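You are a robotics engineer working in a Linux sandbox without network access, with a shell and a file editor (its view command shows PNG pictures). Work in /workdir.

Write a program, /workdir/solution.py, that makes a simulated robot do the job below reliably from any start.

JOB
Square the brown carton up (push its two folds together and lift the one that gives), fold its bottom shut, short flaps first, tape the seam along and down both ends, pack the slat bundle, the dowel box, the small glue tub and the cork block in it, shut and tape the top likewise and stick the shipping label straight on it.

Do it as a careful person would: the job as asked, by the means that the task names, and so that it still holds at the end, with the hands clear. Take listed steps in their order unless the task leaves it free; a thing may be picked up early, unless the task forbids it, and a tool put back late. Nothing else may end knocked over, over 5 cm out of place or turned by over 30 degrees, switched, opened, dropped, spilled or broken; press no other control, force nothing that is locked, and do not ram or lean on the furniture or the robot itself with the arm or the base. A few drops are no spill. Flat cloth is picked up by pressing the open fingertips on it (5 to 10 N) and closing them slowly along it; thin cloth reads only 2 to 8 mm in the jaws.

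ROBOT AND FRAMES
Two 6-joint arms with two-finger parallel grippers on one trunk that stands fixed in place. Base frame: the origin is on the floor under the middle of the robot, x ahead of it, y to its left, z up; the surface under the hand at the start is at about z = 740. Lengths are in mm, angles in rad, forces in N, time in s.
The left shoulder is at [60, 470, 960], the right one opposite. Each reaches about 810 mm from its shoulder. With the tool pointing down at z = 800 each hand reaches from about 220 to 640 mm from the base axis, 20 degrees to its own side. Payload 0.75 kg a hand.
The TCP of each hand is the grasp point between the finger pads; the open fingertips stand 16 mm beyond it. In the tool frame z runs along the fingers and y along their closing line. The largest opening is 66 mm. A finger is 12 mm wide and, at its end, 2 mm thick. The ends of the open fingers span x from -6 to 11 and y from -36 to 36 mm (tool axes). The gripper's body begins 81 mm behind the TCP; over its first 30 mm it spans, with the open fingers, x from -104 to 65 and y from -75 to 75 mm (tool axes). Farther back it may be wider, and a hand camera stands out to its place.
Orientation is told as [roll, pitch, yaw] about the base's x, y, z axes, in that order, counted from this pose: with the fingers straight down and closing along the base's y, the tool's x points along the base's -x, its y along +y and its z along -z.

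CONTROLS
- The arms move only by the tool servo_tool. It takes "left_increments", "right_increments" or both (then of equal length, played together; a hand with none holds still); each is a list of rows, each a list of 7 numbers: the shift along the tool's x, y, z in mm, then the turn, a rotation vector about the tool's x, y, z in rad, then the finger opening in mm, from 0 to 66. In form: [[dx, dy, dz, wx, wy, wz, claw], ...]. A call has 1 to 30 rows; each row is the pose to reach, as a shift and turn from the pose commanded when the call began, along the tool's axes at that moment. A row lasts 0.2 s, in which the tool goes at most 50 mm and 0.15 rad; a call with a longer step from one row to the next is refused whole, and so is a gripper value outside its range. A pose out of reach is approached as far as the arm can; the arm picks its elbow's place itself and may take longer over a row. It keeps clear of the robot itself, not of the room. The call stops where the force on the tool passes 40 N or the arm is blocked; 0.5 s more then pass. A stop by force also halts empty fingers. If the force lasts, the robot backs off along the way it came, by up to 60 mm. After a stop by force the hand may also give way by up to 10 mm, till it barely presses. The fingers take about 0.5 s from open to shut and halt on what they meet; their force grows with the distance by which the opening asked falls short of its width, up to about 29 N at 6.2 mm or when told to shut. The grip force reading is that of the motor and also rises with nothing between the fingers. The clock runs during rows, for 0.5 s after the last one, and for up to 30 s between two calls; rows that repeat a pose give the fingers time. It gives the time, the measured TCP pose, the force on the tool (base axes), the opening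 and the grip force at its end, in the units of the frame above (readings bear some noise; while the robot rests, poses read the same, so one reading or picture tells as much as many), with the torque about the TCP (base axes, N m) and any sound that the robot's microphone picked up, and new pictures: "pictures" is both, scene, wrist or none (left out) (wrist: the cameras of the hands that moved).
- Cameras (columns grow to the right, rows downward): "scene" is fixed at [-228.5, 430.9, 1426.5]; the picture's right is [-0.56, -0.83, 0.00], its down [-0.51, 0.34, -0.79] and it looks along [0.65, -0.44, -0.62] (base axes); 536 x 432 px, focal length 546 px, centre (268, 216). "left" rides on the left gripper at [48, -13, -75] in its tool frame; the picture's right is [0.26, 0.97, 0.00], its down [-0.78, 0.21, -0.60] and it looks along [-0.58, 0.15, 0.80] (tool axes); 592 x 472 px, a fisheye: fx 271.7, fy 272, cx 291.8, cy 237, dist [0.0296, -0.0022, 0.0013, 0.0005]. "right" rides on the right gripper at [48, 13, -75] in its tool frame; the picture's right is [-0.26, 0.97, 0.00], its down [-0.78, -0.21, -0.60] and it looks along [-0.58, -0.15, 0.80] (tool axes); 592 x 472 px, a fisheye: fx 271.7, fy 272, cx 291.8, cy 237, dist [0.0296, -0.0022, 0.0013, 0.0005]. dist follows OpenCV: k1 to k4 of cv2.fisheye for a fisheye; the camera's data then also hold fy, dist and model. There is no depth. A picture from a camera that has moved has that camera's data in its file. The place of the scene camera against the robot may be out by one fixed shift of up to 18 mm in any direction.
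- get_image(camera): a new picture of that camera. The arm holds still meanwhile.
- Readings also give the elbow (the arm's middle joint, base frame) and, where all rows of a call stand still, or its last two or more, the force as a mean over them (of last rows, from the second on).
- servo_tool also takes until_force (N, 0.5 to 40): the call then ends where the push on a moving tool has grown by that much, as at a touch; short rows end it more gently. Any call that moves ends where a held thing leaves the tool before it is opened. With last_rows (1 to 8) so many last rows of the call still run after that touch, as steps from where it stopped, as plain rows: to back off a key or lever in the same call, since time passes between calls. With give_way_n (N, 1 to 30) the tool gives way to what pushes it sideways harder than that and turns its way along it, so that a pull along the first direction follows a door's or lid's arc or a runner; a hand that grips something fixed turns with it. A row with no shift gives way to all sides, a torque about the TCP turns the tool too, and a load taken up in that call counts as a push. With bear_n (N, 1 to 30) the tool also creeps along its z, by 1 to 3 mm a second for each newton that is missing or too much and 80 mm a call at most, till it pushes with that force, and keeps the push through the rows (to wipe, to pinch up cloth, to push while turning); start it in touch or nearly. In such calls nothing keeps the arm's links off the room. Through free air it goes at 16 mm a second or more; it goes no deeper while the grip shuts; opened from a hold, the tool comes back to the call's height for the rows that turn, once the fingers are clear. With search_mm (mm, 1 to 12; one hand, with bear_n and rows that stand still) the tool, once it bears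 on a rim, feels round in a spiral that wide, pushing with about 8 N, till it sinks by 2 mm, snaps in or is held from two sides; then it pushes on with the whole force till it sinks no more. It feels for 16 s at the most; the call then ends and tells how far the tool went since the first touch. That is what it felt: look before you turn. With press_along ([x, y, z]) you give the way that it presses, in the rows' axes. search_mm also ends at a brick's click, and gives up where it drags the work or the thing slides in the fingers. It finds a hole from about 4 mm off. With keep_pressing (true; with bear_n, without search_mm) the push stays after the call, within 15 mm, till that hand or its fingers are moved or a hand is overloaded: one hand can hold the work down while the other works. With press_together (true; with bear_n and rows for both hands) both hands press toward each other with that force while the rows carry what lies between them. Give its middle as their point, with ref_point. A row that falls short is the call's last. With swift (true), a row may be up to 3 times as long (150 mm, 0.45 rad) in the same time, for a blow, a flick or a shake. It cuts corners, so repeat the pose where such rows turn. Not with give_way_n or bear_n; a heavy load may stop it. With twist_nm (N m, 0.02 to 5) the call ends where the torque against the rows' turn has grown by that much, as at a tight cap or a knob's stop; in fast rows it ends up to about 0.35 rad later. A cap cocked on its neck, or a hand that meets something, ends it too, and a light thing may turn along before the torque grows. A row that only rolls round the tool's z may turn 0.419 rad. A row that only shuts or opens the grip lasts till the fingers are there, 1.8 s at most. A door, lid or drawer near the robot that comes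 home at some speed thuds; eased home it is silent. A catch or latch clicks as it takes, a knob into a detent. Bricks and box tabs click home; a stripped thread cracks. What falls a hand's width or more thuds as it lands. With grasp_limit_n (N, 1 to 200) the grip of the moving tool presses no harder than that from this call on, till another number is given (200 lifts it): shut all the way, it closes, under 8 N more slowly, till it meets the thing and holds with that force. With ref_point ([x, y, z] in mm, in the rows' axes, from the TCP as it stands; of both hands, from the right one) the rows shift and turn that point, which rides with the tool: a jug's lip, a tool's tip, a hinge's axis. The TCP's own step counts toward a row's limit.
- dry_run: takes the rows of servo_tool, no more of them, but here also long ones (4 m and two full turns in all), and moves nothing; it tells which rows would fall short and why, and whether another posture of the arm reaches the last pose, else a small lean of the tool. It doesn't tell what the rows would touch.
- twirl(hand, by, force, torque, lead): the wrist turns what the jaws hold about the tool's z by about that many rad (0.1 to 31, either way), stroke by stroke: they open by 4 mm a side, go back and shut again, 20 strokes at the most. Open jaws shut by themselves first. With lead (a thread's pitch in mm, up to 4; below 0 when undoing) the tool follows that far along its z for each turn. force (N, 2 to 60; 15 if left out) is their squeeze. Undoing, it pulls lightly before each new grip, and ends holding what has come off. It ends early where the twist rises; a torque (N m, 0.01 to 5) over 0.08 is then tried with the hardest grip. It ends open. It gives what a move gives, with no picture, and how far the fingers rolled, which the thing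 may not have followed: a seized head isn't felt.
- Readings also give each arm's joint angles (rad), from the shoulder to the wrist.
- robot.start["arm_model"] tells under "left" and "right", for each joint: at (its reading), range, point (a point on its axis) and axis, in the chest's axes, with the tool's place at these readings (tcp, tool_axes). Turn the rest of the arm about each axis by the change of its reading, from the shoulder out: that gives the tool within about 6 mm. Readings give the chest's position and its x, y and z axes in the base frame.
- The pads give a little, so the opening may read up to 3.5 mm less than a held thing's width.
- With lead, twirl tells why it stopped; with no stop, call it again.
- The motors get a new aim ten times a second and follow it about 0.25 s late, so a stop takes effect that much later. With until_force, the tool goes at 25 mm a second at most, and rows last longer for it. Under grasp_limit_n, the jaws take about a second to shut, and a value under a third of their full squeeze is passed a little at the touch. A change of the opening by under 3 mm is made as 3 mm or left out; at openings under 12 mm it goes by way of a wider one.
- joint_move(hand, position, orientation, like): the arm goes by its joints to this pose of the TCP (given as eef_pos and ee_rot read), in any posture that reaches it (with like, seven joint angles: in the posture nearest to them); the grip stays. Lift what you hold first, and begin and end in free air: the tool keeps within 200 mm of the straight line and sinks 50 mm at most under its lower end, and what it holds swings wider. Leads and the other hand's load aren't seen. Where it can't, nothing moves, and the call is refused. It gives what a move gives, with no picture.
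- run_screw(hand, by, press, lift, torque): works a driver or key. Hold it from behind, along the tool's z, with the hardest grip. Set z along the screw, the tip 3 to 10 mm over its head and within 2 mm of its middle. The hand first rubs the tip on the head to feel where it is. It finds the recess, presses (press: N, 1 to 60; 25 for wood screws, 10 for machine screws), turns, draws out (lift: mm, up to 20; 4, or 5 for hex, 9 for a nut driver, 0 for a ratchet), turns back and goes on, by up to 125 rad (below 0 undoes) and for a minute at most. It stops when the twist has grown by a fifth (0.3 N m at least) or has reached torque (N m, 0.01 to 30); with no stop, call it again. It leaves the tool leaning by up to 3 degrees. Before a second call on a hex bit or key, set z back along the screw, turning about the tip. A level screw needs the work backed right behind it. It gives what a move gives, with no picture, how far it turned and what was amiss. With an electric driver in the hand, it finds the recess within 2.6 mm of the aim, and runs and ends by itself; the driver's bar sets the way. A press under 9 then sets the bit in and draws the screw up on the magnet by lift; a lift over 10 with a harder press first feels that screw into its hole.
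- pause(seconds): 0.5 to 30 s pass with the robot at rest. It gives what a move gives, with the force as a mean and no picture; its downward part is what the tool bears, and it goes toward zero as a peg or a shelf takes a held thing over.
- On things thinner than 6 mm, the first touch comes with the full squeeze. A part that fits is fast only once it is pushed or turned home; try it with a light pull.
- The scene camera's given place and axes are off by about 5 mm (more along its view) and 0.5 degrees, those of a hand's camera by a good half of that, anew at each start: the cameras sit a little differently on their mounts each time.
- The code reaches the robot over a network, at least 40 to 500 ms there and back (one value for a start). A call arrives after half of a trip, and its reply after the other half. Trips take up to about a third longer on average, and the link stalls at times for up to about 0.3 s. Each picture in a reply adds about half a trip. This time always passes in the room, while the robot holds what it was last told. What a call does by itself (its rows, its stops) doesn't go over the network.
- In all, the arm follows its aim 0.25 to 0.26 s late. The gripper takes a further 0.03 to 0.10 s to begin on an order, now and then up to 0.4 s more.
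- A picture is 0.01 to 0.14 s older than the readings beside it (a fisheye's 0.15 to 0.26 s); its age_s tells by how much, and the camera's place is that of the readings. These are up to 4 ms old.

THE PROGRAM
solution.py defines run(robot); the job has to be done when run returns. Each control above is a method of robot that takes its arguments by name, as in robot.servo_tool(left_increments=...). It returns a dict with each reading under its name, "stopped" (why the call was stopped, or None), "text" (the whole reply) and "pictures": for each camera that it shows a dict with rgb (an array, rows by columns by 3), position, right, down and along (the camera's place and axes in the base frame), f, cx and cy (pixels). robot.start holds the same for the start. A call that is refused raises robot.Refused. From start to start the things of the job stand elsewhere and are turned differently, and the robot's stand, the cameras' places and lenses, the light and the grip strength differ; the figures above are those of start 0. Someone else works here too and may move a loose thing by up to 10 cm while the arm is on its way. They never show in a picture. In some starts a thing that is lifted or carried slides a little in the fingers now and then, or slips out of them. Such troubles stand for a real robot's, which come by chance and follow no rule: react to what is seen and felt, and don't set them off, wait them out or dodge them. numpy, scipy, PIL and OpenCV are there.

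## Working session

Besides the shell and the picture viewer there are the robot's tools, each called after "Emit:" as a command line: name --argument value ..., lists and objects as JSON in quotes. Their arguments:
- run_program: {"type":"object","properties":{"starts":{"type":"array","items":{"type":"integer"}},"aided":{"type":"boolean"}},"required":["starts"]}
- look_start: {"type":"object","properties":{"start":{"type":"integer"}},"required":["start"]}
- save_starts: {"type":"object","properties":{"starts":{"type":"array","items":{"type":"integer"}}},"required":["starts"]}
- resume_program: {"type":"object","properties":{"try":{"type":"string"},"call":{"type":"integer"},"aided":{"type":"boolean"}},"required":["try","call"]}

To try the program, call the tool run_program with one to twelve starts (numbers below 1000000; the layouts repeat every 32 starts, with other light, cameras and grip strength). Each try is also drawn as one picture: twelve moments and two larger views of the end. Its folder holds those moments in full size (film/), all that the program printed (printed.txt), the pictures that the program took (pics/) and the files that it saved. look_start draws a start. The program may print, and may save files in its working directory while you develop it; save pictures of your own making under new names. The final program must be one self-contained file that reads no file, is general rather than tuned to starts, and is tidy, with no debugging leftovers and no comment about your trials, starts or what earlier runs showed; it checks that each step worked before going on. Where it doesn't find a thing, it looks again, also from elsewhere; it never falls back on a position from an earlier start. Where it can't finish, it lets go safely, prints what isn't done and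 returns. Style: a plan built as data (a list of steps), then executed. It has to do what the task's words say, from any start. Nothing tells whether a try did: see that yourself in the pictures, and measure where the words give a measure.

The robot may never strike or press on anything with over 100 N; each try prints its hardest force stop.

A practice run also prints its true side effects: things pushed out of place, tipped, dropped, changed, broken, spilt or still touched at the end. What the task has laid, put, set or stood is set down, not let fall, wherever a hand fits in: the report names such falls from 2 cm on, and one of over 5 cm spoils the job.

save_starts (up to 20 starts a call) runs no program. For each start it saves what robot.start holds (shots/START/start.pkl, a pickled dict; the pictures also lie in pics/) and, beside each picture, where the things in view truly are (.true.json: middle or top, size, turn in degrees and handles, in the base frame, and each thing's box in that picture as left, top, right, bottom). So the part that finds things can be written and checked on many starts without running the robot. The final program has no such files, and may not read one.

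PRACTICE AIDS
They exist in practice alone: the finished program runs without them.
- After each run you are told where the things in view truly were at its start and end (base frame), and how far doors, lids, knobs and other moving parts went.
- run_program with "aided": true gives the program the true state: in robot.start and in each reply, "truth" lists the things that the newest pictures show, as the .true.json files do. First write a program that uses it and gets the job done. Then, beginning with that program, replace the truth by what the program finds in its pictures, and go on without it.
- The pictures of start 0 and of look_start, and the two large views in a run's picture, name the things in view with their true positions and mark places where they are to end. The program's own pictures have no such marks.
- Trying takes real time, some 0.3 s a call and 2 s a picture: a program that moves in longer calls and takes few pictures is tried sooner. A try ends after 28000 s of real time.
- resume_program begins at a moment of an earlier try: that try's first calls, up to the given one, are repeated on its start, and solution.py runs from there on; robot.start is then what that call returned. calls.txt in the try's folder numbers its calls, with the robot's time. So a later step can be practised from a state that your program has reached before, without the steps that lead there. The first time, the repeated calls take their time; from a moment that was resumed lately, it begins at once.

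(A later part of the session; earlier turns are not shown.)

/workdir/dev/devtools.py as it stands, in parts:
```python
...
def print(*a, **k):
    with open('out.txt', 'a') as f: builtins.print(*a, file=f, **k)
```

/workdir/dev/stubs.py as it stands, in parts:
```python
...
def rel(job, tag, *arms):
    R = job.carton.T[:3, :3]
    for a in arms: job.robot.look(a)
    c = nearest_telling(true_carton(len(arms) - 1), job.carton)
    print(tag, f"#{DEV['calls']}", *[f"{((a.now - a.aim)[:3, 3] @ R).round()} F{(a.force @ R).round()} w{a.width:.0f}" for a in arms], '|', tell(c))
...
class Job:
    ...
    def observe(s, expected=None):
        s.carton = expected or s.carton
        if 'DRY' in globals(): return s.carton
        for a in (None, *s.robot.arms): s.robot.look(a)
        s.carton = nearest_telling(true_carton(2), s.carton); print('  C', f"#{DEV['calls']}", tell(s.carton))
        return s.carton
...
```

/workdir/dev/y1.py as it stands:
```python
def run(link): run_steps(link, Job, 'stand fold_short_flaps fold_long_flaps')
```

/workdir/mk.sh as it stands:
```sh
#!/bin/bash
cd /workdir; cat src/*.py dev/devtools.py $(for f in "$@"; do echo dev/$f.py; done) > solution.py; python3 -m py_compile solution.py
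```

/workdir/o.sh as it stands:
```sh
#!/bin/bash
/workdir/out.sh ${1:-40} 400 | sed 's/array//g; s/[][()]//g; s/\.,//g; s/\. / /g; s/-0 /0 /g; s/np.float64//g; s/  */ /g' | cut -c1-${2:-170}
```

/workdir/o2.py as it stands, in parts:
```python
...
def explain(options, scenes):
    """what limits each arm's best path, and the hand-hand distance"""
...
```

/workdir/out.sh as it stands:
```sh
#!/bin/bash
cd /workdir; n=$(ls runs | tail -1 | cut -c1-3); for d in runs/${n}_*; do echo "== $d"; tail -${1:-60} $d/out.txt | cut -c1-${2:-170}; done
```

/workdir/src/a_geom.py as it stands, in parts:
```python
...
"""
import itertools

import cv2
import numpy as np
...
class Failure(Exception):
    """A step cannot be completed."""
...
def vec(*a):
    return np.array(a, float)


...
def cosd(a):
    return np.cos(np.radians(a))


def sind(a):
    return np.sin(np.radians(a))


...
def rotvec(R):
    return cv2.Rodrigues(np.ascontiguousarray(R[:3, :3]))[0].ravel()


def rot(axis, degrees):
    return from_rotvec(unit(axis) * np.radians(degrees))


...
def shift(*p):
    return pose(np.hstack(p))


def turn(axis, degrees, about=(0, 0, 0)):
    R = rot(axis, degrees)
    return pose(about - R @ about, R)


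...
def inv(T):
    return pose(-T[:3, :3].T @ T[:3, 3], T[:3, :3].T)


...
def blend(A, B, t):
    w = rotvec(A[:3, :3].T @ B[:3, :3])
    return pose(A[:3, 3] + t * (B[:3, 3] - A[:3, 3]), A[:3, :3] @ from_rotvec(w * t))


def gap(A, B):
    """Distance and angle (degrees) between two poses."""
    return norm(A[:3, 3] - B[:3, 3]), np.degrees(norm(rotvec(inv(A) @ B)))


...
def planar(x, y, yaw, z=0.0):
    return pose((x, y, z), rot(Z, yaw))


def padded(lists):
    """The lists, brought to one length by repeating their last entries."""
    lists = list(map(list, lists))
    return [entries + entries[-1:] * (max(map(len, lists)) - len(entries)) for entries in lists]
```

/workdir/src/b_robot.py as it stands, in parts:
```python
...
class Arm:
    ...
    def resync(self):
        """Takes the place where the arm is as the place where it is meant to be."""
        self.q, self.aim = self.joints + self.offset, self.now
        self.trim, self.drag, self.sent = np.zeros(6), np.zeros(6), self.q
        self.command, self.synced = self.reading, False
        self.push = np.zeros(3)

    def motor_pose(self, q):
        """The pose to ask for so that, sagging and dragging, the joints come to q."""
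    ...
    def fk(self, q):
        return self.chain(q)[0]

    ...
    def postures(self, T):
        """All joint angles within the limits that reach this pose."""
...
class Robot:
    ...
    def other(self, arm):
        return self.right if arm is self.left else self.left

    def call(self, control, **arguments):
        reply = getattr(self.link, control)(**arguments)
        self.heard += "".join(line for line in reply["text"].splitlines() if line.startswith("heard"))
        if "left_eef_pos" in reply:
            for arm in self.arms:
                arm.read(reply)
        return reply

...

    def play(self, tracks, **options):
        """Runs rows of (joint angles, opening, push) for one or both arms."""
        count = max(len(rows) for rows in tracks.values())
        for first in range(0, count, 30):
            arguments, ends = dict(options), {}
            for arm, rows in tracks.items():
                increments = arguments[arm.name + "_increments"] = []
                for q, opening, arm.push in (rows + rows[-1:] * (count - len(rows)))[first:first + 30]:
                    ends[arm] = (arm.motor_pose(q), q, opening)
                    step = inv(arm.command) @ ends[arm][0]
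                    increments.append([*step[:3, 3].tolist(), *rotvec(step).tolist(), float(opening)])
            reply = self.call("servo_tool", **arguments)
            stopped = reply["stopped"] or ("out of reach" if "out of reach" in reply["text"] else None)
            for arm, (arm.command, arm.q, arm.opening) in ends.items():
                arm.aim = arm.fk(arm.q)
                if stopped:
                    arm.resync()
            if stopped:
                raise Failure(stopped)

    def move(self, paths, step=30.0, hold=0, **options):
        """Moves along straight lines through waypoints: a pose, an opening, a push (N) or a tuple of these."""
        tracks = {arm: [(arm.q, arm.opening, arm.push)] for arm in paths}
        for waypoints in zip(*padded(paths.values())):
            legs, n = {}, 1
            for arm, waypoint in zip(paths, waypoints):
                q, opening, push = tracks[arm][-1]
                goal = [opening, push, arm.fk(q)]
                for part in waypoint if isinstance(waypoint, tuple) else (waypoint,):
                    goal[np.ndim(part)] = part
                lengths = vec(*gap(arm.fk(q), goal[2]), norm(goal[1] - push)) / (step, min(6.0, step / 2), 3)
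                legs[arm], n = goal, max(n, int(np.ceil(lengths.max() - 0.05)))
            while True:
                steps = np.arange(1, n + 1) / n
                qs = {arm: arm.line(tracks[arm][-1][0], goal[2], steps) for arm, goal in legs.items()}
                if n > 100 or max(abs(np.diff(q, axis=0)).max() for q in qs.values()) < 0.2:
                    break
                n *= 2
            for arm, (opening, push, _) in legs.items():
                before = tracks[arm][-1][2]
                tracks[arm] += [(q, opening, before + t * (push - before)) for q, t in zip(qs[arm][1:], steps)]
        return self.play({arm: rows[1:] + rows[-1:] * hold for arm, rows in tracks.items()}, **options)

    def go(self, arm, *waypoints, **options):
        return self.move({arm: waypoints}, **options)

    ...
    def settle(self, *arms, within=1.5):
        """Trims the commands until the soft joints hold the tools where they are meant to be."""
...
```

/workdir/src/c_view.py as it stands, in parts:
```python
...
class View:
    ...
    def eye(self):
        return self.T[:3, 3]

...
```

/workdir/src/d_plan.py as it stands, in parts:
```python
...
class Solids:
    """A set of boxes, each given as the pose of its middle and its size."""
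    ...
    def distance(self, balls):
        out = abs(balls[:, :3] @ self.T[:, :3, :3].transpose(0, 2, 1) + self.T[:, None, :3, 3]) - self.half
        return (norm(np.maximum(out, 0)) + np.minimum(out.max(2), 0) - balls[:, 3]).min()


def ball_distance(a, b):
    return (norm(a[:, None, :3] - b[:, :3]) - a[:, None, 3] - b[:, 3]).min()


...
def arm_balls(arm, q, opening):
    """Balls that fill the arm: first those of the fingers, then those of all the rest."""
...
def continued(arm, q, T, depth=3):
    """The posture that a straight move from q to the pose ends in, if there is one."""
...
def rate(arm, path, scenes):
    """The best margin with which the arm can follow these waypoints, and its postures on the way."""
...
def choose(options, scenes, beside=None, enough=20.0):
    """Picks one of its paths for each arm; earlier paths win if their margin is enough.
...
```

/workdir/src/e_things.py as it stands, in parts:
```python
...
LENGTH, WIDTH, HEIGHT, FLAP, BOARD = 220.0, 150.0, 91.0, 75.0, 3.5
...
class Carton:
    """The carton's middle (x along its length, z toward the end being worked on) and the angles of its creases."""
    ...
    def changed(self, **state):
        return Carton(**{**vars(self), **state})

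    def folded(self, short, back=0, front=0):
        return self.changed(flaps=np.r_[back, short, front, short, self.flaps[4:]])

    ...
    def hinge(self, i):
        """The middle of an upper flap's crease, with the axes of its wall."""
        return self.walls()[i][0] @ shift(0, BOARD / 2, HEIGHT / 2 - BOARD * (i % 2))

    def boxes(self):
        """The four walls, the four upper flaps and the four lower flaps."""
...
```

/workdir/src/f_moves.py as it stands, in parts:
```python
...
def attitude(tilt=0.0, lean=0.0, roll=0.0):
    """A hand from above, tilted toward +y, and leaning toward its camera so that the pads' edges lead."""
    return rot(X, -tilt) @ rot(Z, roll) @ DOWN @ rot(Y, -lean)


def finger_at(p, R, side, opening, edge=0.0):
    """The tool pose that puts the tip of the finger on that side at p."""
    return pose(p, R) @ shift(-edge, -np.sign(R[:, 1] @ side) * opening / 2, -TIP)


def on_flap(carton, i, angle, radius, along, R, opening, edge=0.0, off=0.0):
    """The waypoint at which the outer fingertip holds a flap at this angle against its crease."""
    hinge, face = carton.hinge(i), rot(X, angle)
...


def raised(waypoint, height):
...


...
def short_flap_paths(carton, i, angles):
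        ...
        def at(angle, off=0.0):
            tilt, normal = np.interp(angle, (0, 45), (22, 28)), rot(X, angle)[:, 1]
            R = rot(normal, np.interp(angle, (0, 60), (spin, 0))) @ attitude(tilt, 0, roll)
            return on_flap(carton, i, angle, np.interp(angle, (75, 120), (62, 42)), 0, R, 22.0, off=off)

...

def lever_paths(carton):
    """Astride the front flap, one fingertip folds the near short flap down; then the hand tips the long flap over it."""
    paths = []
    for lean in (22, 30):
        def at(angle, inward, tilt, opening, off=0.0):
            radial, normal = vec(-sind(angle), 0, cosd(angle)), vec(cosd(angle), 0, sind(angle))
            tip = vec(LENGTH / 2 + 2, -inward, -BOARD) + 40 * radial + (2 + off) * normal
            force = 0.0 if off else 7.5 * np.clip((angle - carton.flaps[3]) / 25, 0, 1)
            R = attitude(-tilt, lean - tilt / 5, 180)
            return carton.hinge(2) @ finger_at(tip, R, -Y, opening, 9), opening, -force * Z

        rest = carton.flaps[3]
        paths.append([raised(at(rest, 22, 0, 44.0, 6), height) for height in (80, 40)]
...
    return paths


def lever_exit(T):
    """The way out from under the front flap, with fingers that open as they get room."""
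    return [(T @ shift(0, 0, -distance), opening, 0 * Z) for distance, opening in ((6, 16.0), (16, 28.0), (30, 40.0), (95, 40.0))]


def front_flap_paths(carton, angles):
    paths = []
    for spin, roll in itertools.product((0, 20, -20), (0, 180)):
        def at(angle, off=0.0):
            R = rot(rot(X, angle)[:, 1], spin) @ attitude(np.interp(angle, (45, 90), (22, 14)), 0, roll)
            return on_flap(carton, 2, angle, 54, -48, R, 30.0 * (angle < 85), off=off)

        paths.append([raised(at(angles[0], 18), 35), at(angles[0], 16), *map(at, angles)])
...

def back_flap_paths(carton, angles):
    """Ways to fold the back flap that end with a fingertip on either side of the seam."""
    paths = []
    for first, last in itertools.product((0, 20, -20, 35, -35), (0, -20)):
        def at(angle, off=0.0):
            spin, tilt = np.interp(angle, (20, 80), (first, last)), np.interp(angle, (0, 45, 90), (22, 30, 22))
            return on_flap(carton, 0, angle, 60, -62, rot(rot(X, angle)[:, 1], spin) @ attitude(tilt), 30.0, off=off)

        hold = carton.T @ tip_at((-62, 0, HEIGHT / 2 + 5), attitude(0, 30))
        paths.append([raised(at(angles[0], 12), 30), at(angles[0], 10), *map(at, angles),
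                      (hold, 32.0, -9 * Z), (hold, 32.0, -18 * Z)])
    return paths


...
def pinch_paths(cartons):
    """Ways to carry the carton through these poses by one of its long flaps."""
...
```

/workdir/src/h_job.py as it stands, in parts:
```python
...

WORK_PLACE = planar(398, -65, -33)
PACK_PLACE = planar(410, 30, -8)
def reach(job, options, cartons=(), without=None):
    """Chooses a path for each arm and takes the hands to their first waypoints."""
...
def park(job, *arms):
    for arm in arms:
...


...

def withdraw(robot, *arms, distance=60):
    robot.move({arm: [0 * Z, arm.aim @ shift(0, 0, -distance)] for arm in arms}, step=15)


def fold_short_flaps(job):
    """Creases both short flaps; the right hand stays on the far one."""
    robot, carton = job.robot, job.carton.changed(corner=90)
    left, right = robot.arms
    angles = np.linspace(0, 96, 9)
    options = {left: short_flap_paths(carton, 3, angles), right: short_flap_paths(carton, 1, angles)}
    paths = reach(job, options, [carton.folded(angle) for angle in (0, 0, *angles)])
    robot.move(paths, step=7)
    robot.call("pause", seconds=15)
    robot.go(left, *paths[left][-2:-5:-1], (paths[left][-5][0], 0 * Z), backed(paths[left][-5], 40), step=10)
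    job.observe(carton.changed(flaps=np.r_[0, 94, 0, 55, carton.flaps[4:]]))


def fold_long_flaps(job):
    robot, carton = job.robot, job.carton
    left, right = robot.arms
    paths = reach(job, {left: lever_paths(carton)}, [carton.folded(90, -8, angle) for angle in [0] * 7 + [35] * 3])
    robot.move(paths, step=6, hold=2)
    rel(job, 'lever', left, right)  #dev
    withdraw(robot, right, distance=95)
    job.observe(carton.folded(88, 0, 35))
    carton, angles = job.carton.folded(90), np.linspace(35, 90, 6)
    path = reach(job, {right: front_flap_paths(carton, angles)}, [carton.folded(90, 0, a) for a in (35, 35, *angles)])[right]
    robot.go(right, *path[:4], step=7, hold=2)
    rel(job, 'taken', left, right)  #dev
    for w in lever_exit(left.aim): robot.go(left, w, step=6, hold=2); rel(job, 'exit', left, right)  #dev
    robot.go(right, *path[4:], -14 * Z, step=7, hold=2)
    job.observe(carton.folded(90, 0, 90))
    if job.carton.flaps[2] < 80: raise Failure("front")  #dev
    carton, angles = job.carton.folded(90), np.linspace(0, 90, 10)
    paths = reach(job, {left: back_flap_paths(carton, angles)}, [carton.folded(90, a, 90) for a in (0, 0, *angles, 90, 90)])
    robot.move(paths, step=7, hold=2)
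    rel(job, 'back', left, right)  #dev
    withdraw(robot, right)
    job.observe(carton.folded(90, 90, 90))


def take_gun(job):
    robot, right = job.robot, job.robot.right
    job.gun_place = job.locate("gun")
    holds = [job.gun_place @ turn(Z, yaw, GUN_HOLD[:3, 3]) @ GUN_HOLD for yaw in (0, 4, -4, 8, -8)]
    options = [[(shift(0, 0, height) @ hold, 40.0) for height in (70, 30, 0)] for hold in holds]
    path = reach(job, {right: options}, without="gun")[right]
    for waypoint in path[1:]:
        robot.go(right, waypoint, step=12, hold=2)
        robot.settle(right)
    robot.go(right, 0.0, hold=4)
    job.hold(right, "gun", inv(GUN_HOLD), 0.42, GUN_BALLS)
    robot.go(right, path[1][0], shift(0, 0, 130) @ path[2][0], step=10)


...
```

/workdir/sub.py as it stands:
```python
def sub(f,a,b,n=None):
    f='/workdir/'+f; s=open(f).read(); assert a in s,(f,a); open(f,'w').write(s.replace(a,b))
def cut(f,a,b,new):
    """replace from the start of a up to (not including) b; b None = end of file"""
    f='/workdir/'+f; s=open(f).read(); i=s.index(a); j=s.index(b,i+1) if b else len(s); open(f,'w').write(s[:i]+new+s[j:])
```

```bash
cd /workdir
python3 - <<'EOF'
from sub import *
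f='src/f_moves.py'
cut(f,'def lever_paths','def back_flap_paths','''def lever_paths(carton):
    """Astride the back flap, one fingertip folds the near short flap down; then the hand tips the long flap over it."""
    paths = []
    for lean in (30, 38):
        def at(angle, inward, tilt, opening, off=0.0):
            radial, normal = vec(sind(angle), 0, cosd(angle)), vec(-cosd(angle), 0, sind(angle))
            tip = vec(-LENGTH / 2 - 2, -inward, -BOARD) + 36 * radial + (2 + off) * normal
            force = 0.0 if off else 8 * np.clip((angle - carton.flaps[3]) / 25, 0, 1)
            R = attitude(-tilt, np.interp(tilt, (0, 44), (lean, 44)))
            return carton.hinge(0) @ finger_at(tip, R, -Y, opening, 9), opening, -force * Z

        rest = carton.flaps[3]
        paths.append([raised(at(rest, 22, 0, 44.0, 6), height) for height in (80, 40)]
                     + [at(rest, 12, 0, 26.0, 8), *(at(angle, 12, 0, 26.0) for angle in np.linspace(rest, 94, 4)),
                        at(94, 11, 10, 16.0), at(94, 9, 25, 12.0), at(94, 8, 44, 12.0)])
    return paths


def front_flap_paths(carton, angles):
    paths = []
    for along, (roll, lean) in itertools.product((10, -10, -30), ((180, 10), (180, 20), (0, 10))):
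        def at(angle, off=0.0):
            R = rot(X, angle - 90) @ attitude(0, lean, roll) @ rot(X, (angle - 90 + np.interp(angle, (0, 45, 90), (22, 30, 14))) * cosd(roll))
            return on_flap(carton, 2, angle, 52, along, R, 32.0 * (angle < 75), 9, off)

        paths.append([raised(at(angles[0], 14), 35), at(angles[0], 12), *map(at, angles)])
    return paths


''')
cut('design2.py',"    m1,pk=","    m4=","""    m1,pk=choose({LA:lv,RA:[p[-1:] for p in short_flap_paths(c,1,A)]},[S([0,90,-5,90])]*7+[S([35,90,-5,90])]*3); lev=pk[LA][0] if pk else lv[0]
    A=np.linspace(0,90,7); fp=front_flap_paths(c,A); B=np.linspace(0,90,5); bp=back_flap_paths(c,B)
    m2,pk=choose({LA:[lev[-1:]],RA:fp},[S([35,90,a,90]) for a in [0,0,*A]]); fp=[pk[RA][0]] if pk else fp
""")
EOF
python3 design2.py
cat > /tmp/t.py <<'EOF'
from o2 import *
for z in (862.5,789):
    c=Carton(planar(398,-65,-33,z),90).folded(60); lev=lever_paths(c); A=np.linspace(0,90,7)
    S=lambda f: Solids(c.changed(flaps=np.r_[f,0,0,0,0]).boxes())
    explain({LA:[p[-1:]*9 for p in lev],RA:front_flap_paths(c,A)},[S([35,90,a,90]) for a in [0,0,*A]])
    B=arm_balls(LA,LA.postures(lev[0][-1][0])[0],12); print([round(Solids([c.folded(90,0,a).boxes()[6]]).distance(B)) for a in A])
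    for p in front_flap_paths(c,A)[:3]: print([(inv(c.T)@p[k][0])[:3,2].round(2) for k in (2,5,8)])
EOF
./py /tmp/t.py
```

```text
-33 380  8 11 19 -5 19 20 / 9 11 17 -5 18 |  8 11 19 -5 19 20 / 9 11 19 -5 18 |  8 11 19 -5 19 20 / 8 11 19 -5 17
-33 400  8 11 19 -5 19  8 / 9 11 18 -5 19 |  8 11 19 -5 19 19 / 8 11 19 -5 19 |  . 10 19 -5 19 20 / 8 11 19 -5 19
-33 420  8 11 19 -5 17  . / 8 11 19 -5 17 |  . 10 19 -5 19  5 / 8 10 19 -5 19 |  .  . 19 -5 19 16 / .  4 19 -5 19
-40 380  9 11 19 -5 17  . / 9 11 19 -5 13 |  8 11 19 -5 19  6 / 9 11 19 -5 13 |  8 11 19 -5 19 17 / 9 11 19 -5 13
-40 400  8 11 19 -5 17  . / 9 11 19 -5 15 |  8 11 19 -5 17  . / 9 11 19 -5 15 |  8 11 19 -5 19  2 / 8 11 19 -5 15
-40 420  8 11 19  . 17  . / 9 11 19 -5 17 |  8 11 19 -5 17  . / 8 11 19 -5 16 |  . 11 19 -5 17  . / 8 11 19 -5 17
left [17, 17]
  ease [59, 59, 59, 59, 59, 59, 59, 59, 59]
  dist [22, 22, 22, 16, 18, 17, 15, 18, 22]
right [35, 40, 40, 35, 38, 42, 35, 37, 43]
  ease [55, 48, 49, 47, 45, 41, 48, 51, 57]
  dist [93, 59, 55, 56, 60, 65, 68, 69, 51]
  hands [80, 73, 65, 63, 58, 51, 36, 25, 14]
[27, 16, 18, 17, 5, 7, 23]
[array([ 0.07,  0.37, -0.93]), array([ 0.17,  0.49, -0.86]), array([ 0.17,  0.24, -0.96])]
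[array([ 0.13,  0.35, -0.93]), array([ 0.33,  0.46, -0.82]), array([ 0.33,  0.24, -0.91])]
[array([-0.07,  0.37, -0.93]), array([-0.17,  0.49, -0.86]), array([-0.17,  0.24, -0.96])]
left [17, 17]
  ease [55, 55, 55, 55, 55, 55, 55, 55, 55]
  dist [22, 22, 22, 16, 18, 17, 15, 18, 22]
right [22, 28, 28, 21, 27, 30, 21, 25, 31]
  ease [41, 35, 36, 35, 33, 30, 36, 40, 45]
  dist [93, 59, 55, 56, 60, 65, 68, 69, 51]
  hands [80, 73, 65, 63, 58, 51, 36, 25, 14]
[27, 16, 18, 17, 5, 7, 23]
[array([ 0.07,  0.37, -0.93]), array([ 0.17,  0.49, -0.86]), array([ 0.17,  0.24, -0.96])]
[array([ 0.13,  0.35, -0.93]), array([ 0.33,  0.46, -0.82]), array([ 0.33,  0.24, -0.91])]
[array([-0.07,  0.37, -0.93]), array([-0.17,  0.49, -0.86]), array([-0.17,  0.24, -0.96])]
```

```bash
cd /workdir; python3 - <<'EOF'
from sub import *
f='src/f_moves.py'
cut(f,'def front_flap_paths','def back_flap_paths','''def front_flap_paths(carton, angles):
    paths = []
    for lean, roll in itertools.product((42, 34), (-90, -70, -110)):
        def at(angle, off=0.0):
            R, edge = attitude(0, lean, roll), np.interp(angle + lean, (80, 100), (-6, 9))
            return on_flap(carton, 2, angle, 50, -15, R, 0.0, edge, off)

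        paths.append([raised(at(angles[0], 14), 35), at(angles[0], 12), *map(at, angles)])
    return paths


''')
cut('src/h_job.py','def fold_long_flaps','def take_gun','''def fold_long_flaps(job):
    robot, carton = job.robot, job.carton
    left, right = robot.arms
    lever = reach(job, {left: lever_paths(carton)}, [carton.folded(90, angle, -5) for angle in [0] * 7 + [35] * 3])[left]
    robot.go(left, *lever, step=6, hold=2)
    rel(job, 'lever', left, right)  #dev
    withdraw(robot, right, distance=95)
    job.observe(carton.folded(88, 35))
    carton, angles = job.carton.folded(90), np.linspace(0, 90, 10)
    path = reach(job, {right: front_flap_paths(carton, angles)}, [carton.folded(90, 35, a) for a in (0, 0, *angles)])[right]
    robot.go(right, *path[:7], step=7, hold=2); rel(job, 'half', left, right)  #dev
    robot.go(right, *path[7:], -16 * Z, step=7, hold=2)
    rel(job, 'front', left, right)  #dev
    robot.go(left, *((T, opening, 0 * Z) for T, opening, _ in (lever[-2], lever[-3], lever[-4], *lever[2::-1])), step=8)
    job.observe(carton.folded(90, 8, 90))
    if job.carton.flaps[2] < 80: raise Failure("front")  #dev
    carton = job.carton.folded(90)
    paths = reach(job, {left: back_flap_paths(carton, angles)}, [carton.folded(90, a, 90) for a in (0, 0, *angles, 90, 90)])
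    robot.move(paths, step=7, hold=2)
    rel(job, 'back', left, right)  #dev
    withdraw(robot, right)
    job.observe(carton.folded(90, 90, 90))


''')
EOF
python3 design2.py;./mk.sh stubs y1; python3 dry.py 62 fold_short_flaps
```

```text
-33 380  8 11 20 20 19 20 / 9 11 20 20 18 |  8 11 20 20 19 20 / 9 11 19 20 18 |  8 11 20 20 19 20 / 8 11 19  6 17
-33 400  8 11 20 20 19  8 / 9 11 20 20 19 |  8 11 20 20 19 19 / 8 11 20 20 19 |  . 10 20 20 19 20 / 8 11 20 20 19
-33 420  8 11 20 19 17  . / 8 11 20 20 17 |  . 10 20 20 19  5 / 8 10 20 20 19 |  .  . 20 20 19 16 / .  4 20 20 19
-40 380  9 11 20 19 17  . / 9 11 15  6 13 |  8 11 19 19 19  6 / 9 11 15  6 13 |  8 11 19  6 19 17 / 9 11 15  6 13
-40 400  8 11 20 19 17  . / 9 11 17  6 15 |  8 11 20 20 17  . / 9 11 17  6 15 |  8 11 20 20 19  2 / 8 11 17  6 15
-40 420  8 11 20  . 17  . / 9 11 19  6 17 |  8 11 20 19 17  . / 8 11 19  6 16 |  . 11 20 20 17  . / 8 11 19  6 17
  pick 16.4 {'left': ([0], array([ 0.88,  0.3 ,  1.36, -0.04,  0.96,  0.08]))}
  pick 18.7 {'right': ([4], array([ 0.76, -0.05,  1.94,  0.29,  0.71, -0.51]))}
  pick 2.4 {'left': ([4], array([ 0.71,  0.52,  1.05,  0.44,  1.29, -0.23]))}
HANDS CLOSE -1 bare 10
ok fold_long_flaps 49.0
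```

```bash
cd /workdir; python3 - <<'EOF'
from sub import *
sub('src/h_job.py','def fold_short_flaps','''def carry(job, poses):
    """Pinches a long flap with the hand that is better placed and takes the carton through these poses."""
    robot = job.robot
    cartons = [job.carton.changed(T=T) for T in (job.carton.T, job.carton.T, *poses, poses[-1])]
    paths = pinch_paths(cartons[1:-1])
    arm = max(robot.arms, key=lambda arm: choose({arm: paths}, list(map(job.scene, cartons)))[0])
    park(job, robot.other(arm))
    path = reach(job, {arm: paths}, cartons)[arm]
    robot.go(arm, path[1][0], step=15, hold=2)
    robot.go(arm, 0.0, hold=4)
    robot.go(arm, *path[2:-1], step=12, hold=2)
    robot.settle(arm)
    robot.go(arm, path[-1][1], hold=3)
    robot.go(arm, path[-1])
    job.observe(cartons[-1])


def slide_to_work(job):
    goal = shift(0, 0, job.carton.T[2, 3]) @ WORK_PLACE
    carry(job, [blend(job.carton.T, goal, t) for t in (0.5, 1)])


def fold_short_flaps''')
sub('src/h_job.py','planar(398, -65, -33)','planar(392, -65, -33)')
EOF
echo "def run(link): run_steps(link, Job, 'stand slide_to_work fold_short_flaps fold_long_flaps take_gun tape_seam return_gun turn_over')" > dev/y1.py;  ./mk.sh stubs y1; python3 dry.py 42 stand | cut -c1-150
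```

```text
  pick 19.9 {'right': ([2], array([ 0.91,  0.4 ,  1.13,  0.  ,  1.62, -1.45]))}
ok slide_to_work 21.8
  pick 8.1 {'left': ([0], array([ 1.19,  0.37,  1.28, -0.24,  1.19,  2.24])), 'right': ([2], array([0.49, 0.59, 0.96, 0.5 , 1.5 , 2.55]))}
ok fold_short_flaps 46.6
  pick 16.5 {'left': ([0], array([ 1.04,  0.24,  1.44, -0.27,  1.  ,  0.56]))}
FAILURE fold_long_flaps the right hand cannot reach [ 472. -117.  993.] [ 0.55  1.15 -0.05  0.54  2.18  2.98]
```

```bash
cd /workdir; python3 - <<'EOF'
from sub import *
cut('src/h_job.py','def withdraw','def carry','''def withdraw(robot, arm, distance=60):
    """Ends a push and draws the hand back, as far as the arm easily can."""
    poses = (arm.aim @ shift(0, 0, -d) for d in np.linspace(distance, 8, 8))
    robot.go(arm, 0 * Z, next((T for T in poses if continued(arm, arm.q, T) is not None), arm.aim), step=15)


''')
sub('src/h_job.py','withdraw(robot, right, distance=95)','withdraw(robot, right, 40)')
EOF
./mk.sh stubs y1; python3 dry.py 42 stand | cut -c1-150 | tail -n +5
```

```text
  pick 16.5 {'left': ([0], array([ 1.04,  0.24,  1.44, -0.27,  1.  ,  0.56]))}
  pick 19.7 {'right': ([1], array([ 0.59, -0.08,  2.04,  0.74,  0.75, -1.2 ]))}
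  pick 20.0 {'left': ([0], array([0.79, 0.61, 0.84, 0.37, 1.6 , 0.24]))}
ok fold_long_flaps 101.2
  L gun False [462.0, -291.0, 769.0] 10.0 0
  pick 16.2 {'right': ([4], array([ 0.58,  0.18,  2.43, -2.  ,  0.41, -0.71]))}
ok take_gun 116.6
  pick 20.0 {'right': ([0], array([ 0.52,  0.25,  1.49,  0.35,  0.7 , -0.72]))}
  pick 20.0 {'left': ([0], array([ 0.69,  0.82,  0.83,  0.77,  1.44, -1.54]))}
ok tape_seam 181.4
  pick 14.1 {'right': ([4], array([ 0.58,  0.08,  2.42, -1.72,  0.38, -1.  ]))}
  L gun False [462.0, -291.0, 769.0] 10.0 0
ok return_gun 210.4
  pick 19.9 {'left': ([0], array([0.57, 1.  , 0.89, 0.86, 1.37, 1.33])), 'right': ([0], array([ 0.75,  0.28,  2.54, -0.33, -0.7 ,  0.12]))}
ok turn_over 243.0
```

Emit:
resume_program --try "042_start15" --call 96 --aided true

```text
start 15: the program ran to its end; ended at 241 s after 37 calls; force stops 0; side effects: pk carton back is still touched; pk carton left bottom is still touched; pk carton back bottom is still touched; picture: runs/064_start15/film.png
truly, at the start (base frame, mm): brown carton middle [433.0, 75.0, 742.0], turned -90.0 degrees; slat bundle middle [451.0, 364.0, 755.0], turned -178.0 degrees; brown carton inside top [393.0, 75.0, 818.0], turned -90.0 degrees; dowel box middle [431.0, 476.0, 757.0], turned 71.0 degrees; small glue tub middle [609.0, 54.0, 757.0], turned 3.0 degrees; cork block middle [610.0, 206.0, 754.0], turned 98.0 degrees; shipping label middle [493.0, -445.0, 815.0], turned -90.0 degrees; brown carton back bottom flap middle [349.0, -75.0, 751.0], turned to 0.0 degrees (shut 90.0, open 0.0); brown carton back wall middle [433.0, -75.0, 751.0], turned to 178.0 degrees (shut 90.0, open 0.0); brown carton left wall middle [433.0, 110.0, 748.0], turned to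 2.0 degrees (shut 90.0, open 0.0); brown carton left top flap middle [513.0, 110.0, 748.0], turned to 0.0 degrees (shut 90.0, open 0.0); brown carton left bottom flap middle [353.0, 110.0, 748.0], turned to 0.0 degrees (shut 90.0, open 0.0); brown carton front bottom flap middle [349.0, 75.0, 742.0], turned to 0.0 degrees (shut 90.0, open 0.0); brown carton back top flap middle [517.0, -75.0, 751.0], turned to 0.0 degrees (shut 90.0, open 0.0); brown carton front top flap middle [517.0, 75.0, 742.0], turned to 0.0 degrees (shut 90.0, open 0.0); red tape gun middle [462.0, -291.0, 769.0], turned 10.0 degrees
truly, at the end (base frame, mm): brown carton middle [373.0, -135.0, 861.0], turned -25.0 degrees; slat bundle middle [451.0, 364.0, 755.0], turned -178.0 degrees; brown carton inside top [406.0, -66.0, 901.0], turned -25.0 degrees; dowel box middle [431.0, 476.0, 757.0], turned 71.0 degrees; small glue tub middle [609.0, 54.0, 757.0], turned 3.0 degrees; cork block middle [610.0, 206.0, 754.0], turned 98.0 degrees; shipping label middle [493.0, -445.0, 815.0], turned -90.0 degrees; brown carton right bottom flap middle [476.0, -97.0, 904.0], turned to 88.2 degrees (shut 90.0, open 0.0); brown carton left bottom flap middle [342.0, -37.0, 903.0], turned to 90.1 degrees (shut 90.0, open 0.0); brown carton back bottom flap middle [437.0, -16.0, 940.0], turned to 30.1 degrees (shut 90.0, open 0.0); brown carton front bottom flap middle [373.0, -136.0, 945.0], turned to -1.4 degrees (shut 90.0, open 0.0); brown carton left wall middle [308.0, -19.0, 861.0], turned to 87.5 degrees (shut 90.0, open 0.0); brown carton back wall middle [445.0, 1.0, 861.0], turned to 92.5 degrees (shut 90.0, open 0.0); brown carton right wall middle [510.0, -115.0, 861.0], turned to 87.5 degrees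 (shut 90.0, open 0.0); brown carton left top flap middle [308.0, -19.0, 782.0], turned to 0.0 degrees (shut 90.0, open 0.0); brown carton back top flap middle [445.0, 1.0, 778.0], turned to -0.3 degrees (shut 90.0, open 0.0)
truly, parts that move: brown carton back bottom flap turns from 90 (shut) to 0 (open) degrees: 0 at the start, -1.5 to 30.1 on the way, 30.1 at the end; brown carton back wall turns from 90 (shut) to 0 (open) degrees: 178 at the start, 92.5 to 178 on the way, 92.5 at the end; brown carton left wall turns from 90 (shut) to 0 (open) degrees: 2 at the start, 2 to 87.5 on the way, 87.5 at the end; brown carton left top flap turns from 90 (shut) to 0 (open) degrees: 0 at the start, 0 to 0 on the way, 0 at the end; brown carton left bottom flap turns from 90 (shut) to 0 (open) degrees: 0 at the start, 0 to 93.2 on the way, 90.1 at the end; brown carton front bottom flap turns from 90 (shut) to 0 (open) degrees: 0 at the start, -1.4 to 0.6 on the way, -1.4 at the end; brown carton back top flap turns from 90 (shut) to 0 (open) degrees: 0 at the start, -0.3 to 0.8 on the way, -0.3 at the end; brown carton front top flap turns from 90 (shut) to 0 (open) degrees: 0 at the start, 0 to 0.6 on the way, 0.6 at the end
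```

```bash
cd /workdir; ./o.sh 70 170 | grep -v pick
```

```text
== runs/064_start15
restored 042_start15/ck_152.7_376.pkl stand 0.2
 C #109 393 -70 863 yaw -32.2 z 0 0 1 corner 80.4 -1 0 0 0 0 0 0 0.
CK slide_to_work call 109 t=177
 C #124 396 -72 863 yaw -34.0 z 0 0 1 corner 87.5 -2 100 -1 55 1 0 0 0.
CK fold_short_flaps call 124 t=222
lever #132 1 4 3 F-4 5 7 w12 4 -2 -5 F0 1 3 w22 | 409 -72 863 yaw -25.2 z 0 0 1 corner 87.4 30 100 -1 90 1 0 1 0.
 ! 133 stopped in row 5 left hand: the held thing left the tool; the commanded pose is now the measured one 'stopped in row 5 left hand: the held thing left the tool; the
FAILURE fold_long_flaps stopped in row 5 left hand: the held thing left the tool; the commanded pose is now the measured one
```

```bash
cd /workdir; python3 - <<'EOF'
from sub import *
cut('src/b_robot.py','    def play(self','    def move(self','''    def play(self, tracks, **options):
        """Runs rows of (joint angles, opening, push) for one or both arms."""
        tracks = dict(zip(tracks, padded(tracks.values())))
        while any(tracks.values()):
            arguments, ends = dict(options), {}
            for arm, rows in tracks.items():
                increments = arguments[arm.name + "_increments"] = []
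                for q, opening, arm.push in rows[:30]:
                    ends[arm] = (arm.motor_pose(q), q, opening)
                    step = inv(arm.command) @ ends[arm][0]
                    if not increments:
                        parts = int(max(gap(step, np.eye(4)) / vec(49, 8.4))) + 1
                        increments += [row(blend(np.eye(4), step, k / parts), opening) for k in range(1, parts)]
                    increments.append(row(step, opening))
            reply = self.call("servo_tool", **arguments)
            stopped = reply["stopped"] or ("out of reach" if "out of reach" in reply["text"] else "")
            for arm, (arm.command, arm.q, arm.opening) in ends.items():
                arm.aim = arm.fk(arm.q)
            done = 30
            if "left the tool" in stopped and not any(arm.load[0] for arm in self.arms if arm.name + " hand" in stopped):
                done = int(re.search(r"row (\\d+)", stopped)[1]) - 1
                for arm in self.arms:
                    print("   stop", arm.name, (arm.now - arm.aim)[:3, 3].round(1), arm.force)  #dev
                    arm.command = arm.reading
                    tracks.setdefault(arm, [(arm.q, arm.opening, arm.push)])
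            elif stopped:
                for arm in tracks:
                    arm.resync()
                raise Failure(stopped)
            tracks = {arm: rows[done:] for arm, rows in zip(tracks, padded(tracks.values()))}

''')
EOF
grep -n "left the tool" runs/064*/out.txt | cut -c1-600; tail -3 runs/064*/calls.txt | cut -c1-400
```

```text
10:  ! 133 stopped in row 5 (left hand): the held thing left the tool; the commanded pose is now the measured one ['stopped in row 5 (left hand): the held thing left the tool; the commanded pose is now the measured one']
11:FAILURE fold_long_flaps stopped in row 5 (left hand): the held thing left the tool; the commanded pose is now the measured one
131 239.2 s get_image
132 239.3 s get_image
133 241.4 s servo_tool
```

```bash
cd /workdir; python3 - <<'EOF'
from sub import *
cut('src/b_robot.py','    def play(self','    def move(self','''    def play(self, tracks, **options):
        """Runs rows of (joint angles, opening, push) for one or both arms.

        A flap that merely leaves the gap between the fingers of an empty hand stops a call too; then the rows go on.
        """
        for _ in range(40):
            tracks = dict(zip(tracks, padded(tracks.values())))
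            arguments, ends = dict(options), {}
            for arm, rows in tracks.items():
                increments = arguments[arm.name + "_increments"] = []
                for q, opening, arm.push in rows[:30]:
                    ends[arm] = (arm.motor_pose(q), q, opening)
                    step = inv(arm.command) @ ends[arm][0]
                    increments.append([*step[:3, 3].tolist(), *rotvec(step).tolist(), float(opening)])
            reply = self.call("servo_tool", **arguments)
            stopped = reply["stopped"] or ("out of reach" if "out of reach" in reply["text"] else "")
            for arm, (arm.command, arm.q, arm.opening) in ends.items():
                arm.aim = arm.fk(arm.q)
            let_go = re.search(r"row (\\d+) \\((\\w+) hand\\): the held thing left", stopped)
            if let_go and not getattr(self, let_go[2]).load[0]:
                for arm in self.arms:
                    print("   stop", arm.name, (arm.now - arm.aim)[:3, 3].round(1), arm.force)  #dev
                    rows = tracks.get(arm, [])[max(int(let_go[1]) - 2, 0):] or [(arm.q, arm.opening, arm.push)]
                    tracks[arm] = [(*rows[0][:2], t * rows[0][2]) for t in np.linspace(0.15, 0.85, 5)] + rows
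                    arm.command = arm.reading
            elif stopped:
                for arm in self.arms:
                    arm.resync()
                break
            else:
                tracks = {arm: rows[30:] for arm, rows in tracks.items()}
                if not any(tracks.values()):
                    return
        raise Failure(stopped)

''')
sub('src/a_geom.py','import itertools\n','import itertools\nimport re\n')
f='src/f_moves.py'
sub(f,'''            R = rot(normal, np.interp(angle, (0, 60), (spin, 0))) @ attitude(tilt, 0, roll)
            return on_flap(carton, i, angle, np.interp(angle, (75, 120), (62, 42)), 0, R, 22.0, off=off)''','''            R = rot(normal, np.interp(angle, (0, 60), (spin, -8 * cosd(roll)))) @ attitude(tilt, 0, roll)
            return on_flap(carton, i, angle, 58, 0, R, 28.0, 5, off)''')
sub('src/h_job.py','np.linspace(0, 96, 9)','np.linspace(0, 93, 9)')
sub('src/h_job.py','''    robot.go(left, *((T, opening, 0 * Z) for T, opening, _ in (lever[-2], lever[-3], lever[-4], *lever[2::-1])), step=8)''','''    moved = job.observe(carton.folded(90, 35, 90)).hinge(0) @ inv(hinge)
    robot.go(left, *((moved @ T, opening, 0 * Z) for T, opening, _ in lever[-2:-5:-1] + lever[2::-1]), step=8)''')
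sub('src/h_job.py','''    left, right = robot.arms
    lever =''','''    left, right = robot.arms
    hinge = carton.hinge(0)
    lever =''')
EOF
./mk.sh stubs y1; python3 dry.py 64 slide_to_work | cut -c1-150 | head -6; python3 design2.py | head -3
```

```text
  pick 16.6 {'left': ([0], array([ 1.19,  0.39,  1.25, -0.24,  1.19,  2.25])), 'right': ([2], array([0.48, 0.57, 1.01, 0.51, 1.48, 2.52]))}
ok fold_short_flaps 24.6
  pick 16.5 {'left': ([0], array([ 1.05,  0.26,  1.41, -0.28,  1.01,  0.58]))}
  pick 19.7 {'right': ([1], array([ 0.57, -0.08,  2.04,  0.75,  0.77, -1.23]))}
  pick 20.0 {'left': ([0], array([0.8 , 0.63, 0.82, 0.37, 1.6 , 0.26]))}
ok fold_long_flaps 79.2
-33 380 10 10 20 20 19 20 /10 10 20 20 18 |  9 10 20 20 19 20 /10 10 19 20 18 |  9  9 20 20 19 20 /10  9 19  6 17
-33 400  9 10 20 20 19  8 /10 10 20 20 19 |  9  9 20 20 19 19 /10  9 20 20 19 |  .  8 20 20 19 20 / 9  8 20 20 19
-33 420  9  9 20 19 17  . / 9  9 20 20 17 |  .  8 20 20 19  5 / 9  8 20 20 19 |  .  8 20 20 19 16 / .  8 20 20 19
```

```bash
cd /workdir; python3 - <<'EOF'
from sub import *
sub('src/f_moves.py','(spin, -8 * cosd(roll)))) @ attitude(tilt, 0, roll)','(spin, 0))) @ attitude(tilt, 7, roll)')
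sub('src/f_moves.py','R, 28.0, 5, off','R, 28.0, 9, off')
EOF
./mk.sh stubs y1; python3 dry.py 64 slide_to_work | cut -c1-150 | head -1; python3 design2.py | head -2
```

```text
  pick 5.7 {'left': ([0], array([ 1.23,  0.44,  1.17, -0.34,  1.31,  2.31])), 'right': ([3], array([ 0.47,  0.52,  1.1 ,  0.59,  1.35, -0.67]))}
-33 380  6 13 20 20 19 20 / 6 13 20 20 18 |  6 13 20 20 19 20 / 6 13 19 20 18 |  6 12 20 20 19 20 / 6 12 19  6 17
-33 400  6 13 20 20 19  8 / 6 13 20 20 19 |  6 12 20 20 19 19 / 6 12 20 20 19 |  5 12 20 20 19 20 / 6 12 20 20 19
```

Emit:
resume_program --try "064_start15" --call 109 --aided true

```text
start 15: the program ran to its end; ended at 253 s after 42 calls; force stops 0; side effects: pk carton is still touched; picture: runs/065_start15/film.png
truly, at the start (base frame, mm): brown carton middle [433.0, 75.0, 742.0], turned -90.0 degrees; slat bundle middle [451.0, 364.0, 755.0], turned -178.0 degrees; brown carton inside top [393.0, 75.0, 818.0], turned -90.0 degrees; dowel box middle [431.0, 476.0, 757.0], turned 71.0 degrees; small glue tub middle [609.0, 54.0, 757.0], turned 3.0 degrees; cork block middle [610.0, 206.0, 754.0], turned 98.0 degrees; shipping label middle [493.0, -445.0, 815.0], turned -90.0 degrees; brown carton back bottom flap middle [349.0, -75.0, 751.0], turned to 0.0 degrees (shut 90.0, open 0.0); brown carton back wall middle [433.0, -75.0, 751.0], turned to 178.0 degrees (shut 90.0, open 0.0); brown carton left wall middle [433.0, 110.0, 748.0], turned to 2.0 degrees (shut 90.0, open 0.0); brown carton left top flap middle [513.0, 110.0, 748.0], turned to 0.0 degrees (shut 90.0, open 0.0); brown carton left bottom flap middle [353.0, 110.0, 748.0], turned to 0.0 degrees (shut 90.0, open 0.0); brown carton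 front bottom flap middle [349.0, 75.0, 742.0], turned to 0.0 degrees (shut 90.0, open 0.0); brown carton back top flap middle [517.0, -75.0, 751.0], turned to 0.0 degrees (shut 90.0, open 0.0); brown carton front top flap middle [517.0, 75.0, 742.0], turned to 0.0 degrees (shut 90.0, open 0.0); red tape gun middle [462.0, -291.0, 769.0], turned 10.0 degrees
truly, at the end (base frame, mm): brown carton middle [427.0, -97.0, 861.0], turned -6.0 degrees; slat bundle middle [451.0, 364.0, 755.0], turned -178.0 degrees; brown carton inside top [436.0, -21.0, 901.0], turned -6.0 degrees; dowel box middle [431.0, 476.0, 757.0], turned 71.0 degrees; small glue tub middle [609.0, 54.0, 757.0], turned 3.0 degrees; cork block middle [610.0, 206.0, 754.0], turned 98.0 degrees; shipping label middle [493.0, -445.0, 815.0], turned -90.0 degrees; brown carton front bottom flap middle [428.0, -97.0, 945.0], turned to 1.1 degrees (shut 90.0, open 0.0); brown carton left bottom flap middle [363.0, -14.0, 916.0], turned to 70.3 degrees (shut 90.0, open 0.0); brown carton back bottom flap middle [449.0, 45.0, 944.0], turned to 14.4 degrees (shut 90.0, open 0.0); brown carton left wall middle [328.0, -9.0, 861.0], turned to 87.6 degrees (shut 90.0, open 0.0); brown carton front top flap middle [427.0, -99.0, 778.0], turned to -2.9 degrees (shut 90.0, open 0.0); brown carton right bottom flap middle [512.0, -28.0, 905.0], turned to 87.6 degrees (shut 90.0, open 0.0); brown carton left top flap middle [328.0, -9.0, 782.0], turned to 0.0 degrees (shut 90.0, open 0.0); brown carton back wall middle [450.0, 55.0, 861.0], turned to 92.4 degrees (shut 90.0, open 0.0); brown carton right wall middle [550.0, -33.0, 861.0], turned to 87.6 degrees (shut 90.0, open 0.0)
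truly, parts that move: brown carton back bottom flap turns from 90 (shut) to 0 (open) degrees: 0 at the start, -1.5 to 32.1 on the way, 14.4 at the end; brown carton back wall turns from 90 (shut) to 0 (open) degrees: 178 at the start, 91.7 to 178 on the way, 92.4 at the end; brown carton left wall turns from 90 (shut) to 0 (open) degrees: 2 at the start, 2 to 88.4 on the way, 87.6 at the end; brown carton left top flap turns from 90 (shut) to 0 (open) degrees: 0 at the start, 0 to 0 on the way, 0 at the end; brown carton left bottom flap turns from 90 (shut) to 0 (open) degrees: 0 at the start, 0 to 94.5 on the way, 70.3 at the end; brown carton front bottom flap turns from 90 (shut) to 0 (open) degrees: 0 at the start, -1.5 to 7.6 on the way, 1.1 at the end; brown carton back top flap turns from 90 (shut) to 0 (open) degrees: 0 at the start, -2.1 to 5.8 on the way, 2.8 at the end; brown carton front top flap turns from 90 (shut) to 0 (open) degrees: 0 at the start, -2.9 to 1.2 on the way, -2.9 at the end
```

```bash
cd /workdir; ./o.sh 70 170 | grep -v pick
```

```text
== runs/065_start15
restored 064_start15/ck_176.8_339.pkl slide_to_work 0.3
 C #122 394 -70 863 yaw -34.7 z 0 0 1 corner 87.7 -2 94 -2 54 1 0 0 0.
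CK fold_short_flaps call 122 t=214
lever #130 1 4 3 F-3 5 6 w12 -1 -1 -2 F-1 -2 2 w28 | 392 -70 863 yaw -33.6 z 0 0 1 corner 87.4 32 95 -1 90 -1 0 1 0.
 C #134 392 -71 863 yaw -33.6 z 0 0 1 corner 87.4 32 88 -1 90 -1 0 1 0.
half #140 1 6 3 F-1 4 7 w12 4 -1 -3 F 0 -12 2 w0 | 426 -54 863 yaw -12.1 z 0 0 1 corner 87.4 27 88 8 90 -2 0 1 0.
front #143 2 20 2 F-6 7 9 w12 20 -10 -9 F 4 -13 10 w0 | 444 -36 863 yaw -5.8 z 0 0 1 corner 87.4 26 88 2 91 6 0 0 0.
 C #146 444 -36 863 yaw -5.8 z 0 0 1 corner 87.4 26 88 2 91 6 0 0 0.
 C #151 439 -26 863 yaw -6.2 z 0 0 1 corner 87.6 14 88 1 70 3 0 -3 0.
FAILURE fold_long_flaps front
```

```bash
cd /workdir
python3 - <<'EOF'
from sub import *
f='src/f_moves.py'
cut(f,'def front_flap_paths','def back_flap_paths','''def front_flap_paths(carton, angles):
    """Ways to fold the front flap with a pad, so that the carton cannot turn away, and to lean aside at the end."""
    paths = []
    for along, roll in itertools.product((25, 10, -5), (270, 250, 290)):
        def at(angle, off=0.0):
            turns = (np.interp(angle, (0, 40, 60, 90), values)
                     for values in ((22, 30, 26, 0), (3, 8, 14, 38), (172, 176, 190, roll)))
            return on_flap(carton, 2, angle, 52, along, attitude(*turns), 32.0 * (angle < 75), 9, off)

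        paths.append([raised(at(angles[0], 14), 35), at(angles[0], 12), *map(at, angles)])
    return paths


''')
sub('design2.py','A=np.linspace(0,90,7)','A=np.linspace(0,90,10)')
EOF
cat > /tmp/t.py <<'EOF'
from o2 import *
c=Carton(planar(398,-65,-33,789),90).folded(60); A=np.linspace(0,90,10)
for a,w in zip(A,front_flap_paths(c,A)[0][2:]): print(a, np.degrees(np.arcsin(((c.hinge(2)@turn(X,a))[:3,1]@w[0][:3,:3]))).round(),end=' ')
EOF
./py /tmp/t.py; echo; python3 design2.py | head -2; ./mk.sh stubs y1; python3 dry.py 65 fold_short_flaps | cut -c1-150 | head -5
```

```text
0.0 [ -9. -67. -22.] 10.0 [ -8. -55. -33.] 20.0 [ -8. -44. -45.] 30.0 [ -8. -32. -57.] 40.0 [ -9. -20. -68.] 50.0 [-10. -12. -74.] 60.0 [-13.  -4. -76.] 70.0 [-20.  -2. -69.] 80.0 [-29.  -1. -61.] 90.0 [-38.  -0. -52.] 
-33 380  6 13  .  1 19 20 / 6 13  . -2 18 |  6 13  .  1 19 20 / 6 13  . -2 18 |  6 12  .  1 19 20 / 6 12  .  1 17
-33 400  6 13  .  1 19  8 / 6 13  . -2 19 |  6 12  .  1 19 19 / 6 12  .  1 19 |  5 12  .  1 19 20 / 6 12  .  1 19
  pick 16.5 {'left': ([0], array([ 1.03,  0.27,  1.4 , -0.25,  1.  ,  0.5 ]))}
  pick -27.5 {'right': ([6], array([ 0.83,  0.03,  1.73, -0.  ,  1.  ,  1.59]))}
right [14, 22, 17, 15, 20, 16, 15, 19, 16]
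  ease [52, 45, 46, 44, 41, 38, 35, 37, 37, 39, 32, 20]
  dist [93, 60, 55, 56, 59, 62, 65, 64, 65, 57, 46, 42]
```

```bash
cd /workdir; cat > /tmp/t.py <<'EOF'
from o2 import *
c=Carton(planar(392,-65,-33,789),90).folded(60); A=np.linspace(0,90,10)
L=arm_balls(LA,rate(LA,lever_paths(c)[0],[Solids([])])[1][-1],12)
for along in (10,-10,-30):
  for V in (((22, 30, 26, 0), (3, 8, 14, 38), (172, 176, 190, 270)),((22, 34, 30, 0), (0, 5, 14, 40), (172, 176, 205, 270)),((22, 36, 15, 0), (0, 5, 36, 42), (172, 176, 250, 280)),((22, 36, 15, 0), (0, 5, 36, 42), (8, 4, -70, -90)),((22, 36, 15, 0), (20, 25, 38, 42), (0, 0, -70, -90))):
    p=[on_flap(c,2,a,52,along,attitude(*(np.interp(a,(0,40,60,90),v) for v in V)),32.*(a<75),9) for a in A]
    m,qs=rate(RA,p,[Solids([])])
    print(along,round(max(m,-99)),qs and [round(ball_distance(L,arm_balls(RA,q,w[1]))) for q,w in zip(qs,p)],[round(np.degrees(np.arcsin(((c.hinge(2)@turn(X,a))[:3,1]@w[0][:3,0])))) for a,w in zip(A,p)])
EOF
./py /tmp/t.py
```

```text
10 4 [29, 23, 17, 10, 3, -9, -14, -19, -19, 3] [-9, -8, -8, -8, -9, -10, -13, -20, -29, -38]
10 -99 None [-7, -6, -6, -6, -6, -8, -14, -23, -31, -40]
10 -99 None [-7, -6, -6, -6, -6, -12, -22, -28, -35, -42]
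10 -99 None [-7, -6, -6, -6, -6, -12, -22, -28, -35, -42]
10 -99 None [-7, -12, -17, -21, -24, -23, -24, -30, -36, -42]
-10 5 [43, 38, 32, 26, 21, 10, 4, -15, -1, 17] [-9, -8, -8, -8, -9, -10, -13, -20, -29, -38]
-10 -99 None [-7, -6, -6, -6, -6, -8, -14, -23, -31, -40]
-10 -99 None [-7, -6, -6, -6, -6, -12, -22, -28, -35, -42]
-10 -99 None [-7, -6, -6, -6, -6, -12, -22, -28, -35, -42]
-10 -99 None [-7, -12, -17, -21, -24, -23, -24, -30, -36, -42]
-30 7 [60, 55, 50, 44, 39, 29, 23, 1, 14, 35] [-9, -8, -8, -8, -9, -10, -13, -20, -29, -38]
-30 -99 None [-7, -6, -6, -6, -6, -8, -14, -23, -31, -40]
-30 -99 None [-7, -6, -6, -6, -6, -12, -22, -28, -35, -42]
-30 4 [57, 56, 54, 52, 49, 78, 85, 73, 50, 39] [-7, -6, -6, -6, -6, -12, -22, -28, -35, -42]
-30 4 [93, 93, 94, 95, 96, 104, 87, 75, 51, 39] [-7, -12, -17, -21, -24, -23, -24, -30, -36, -42]
```

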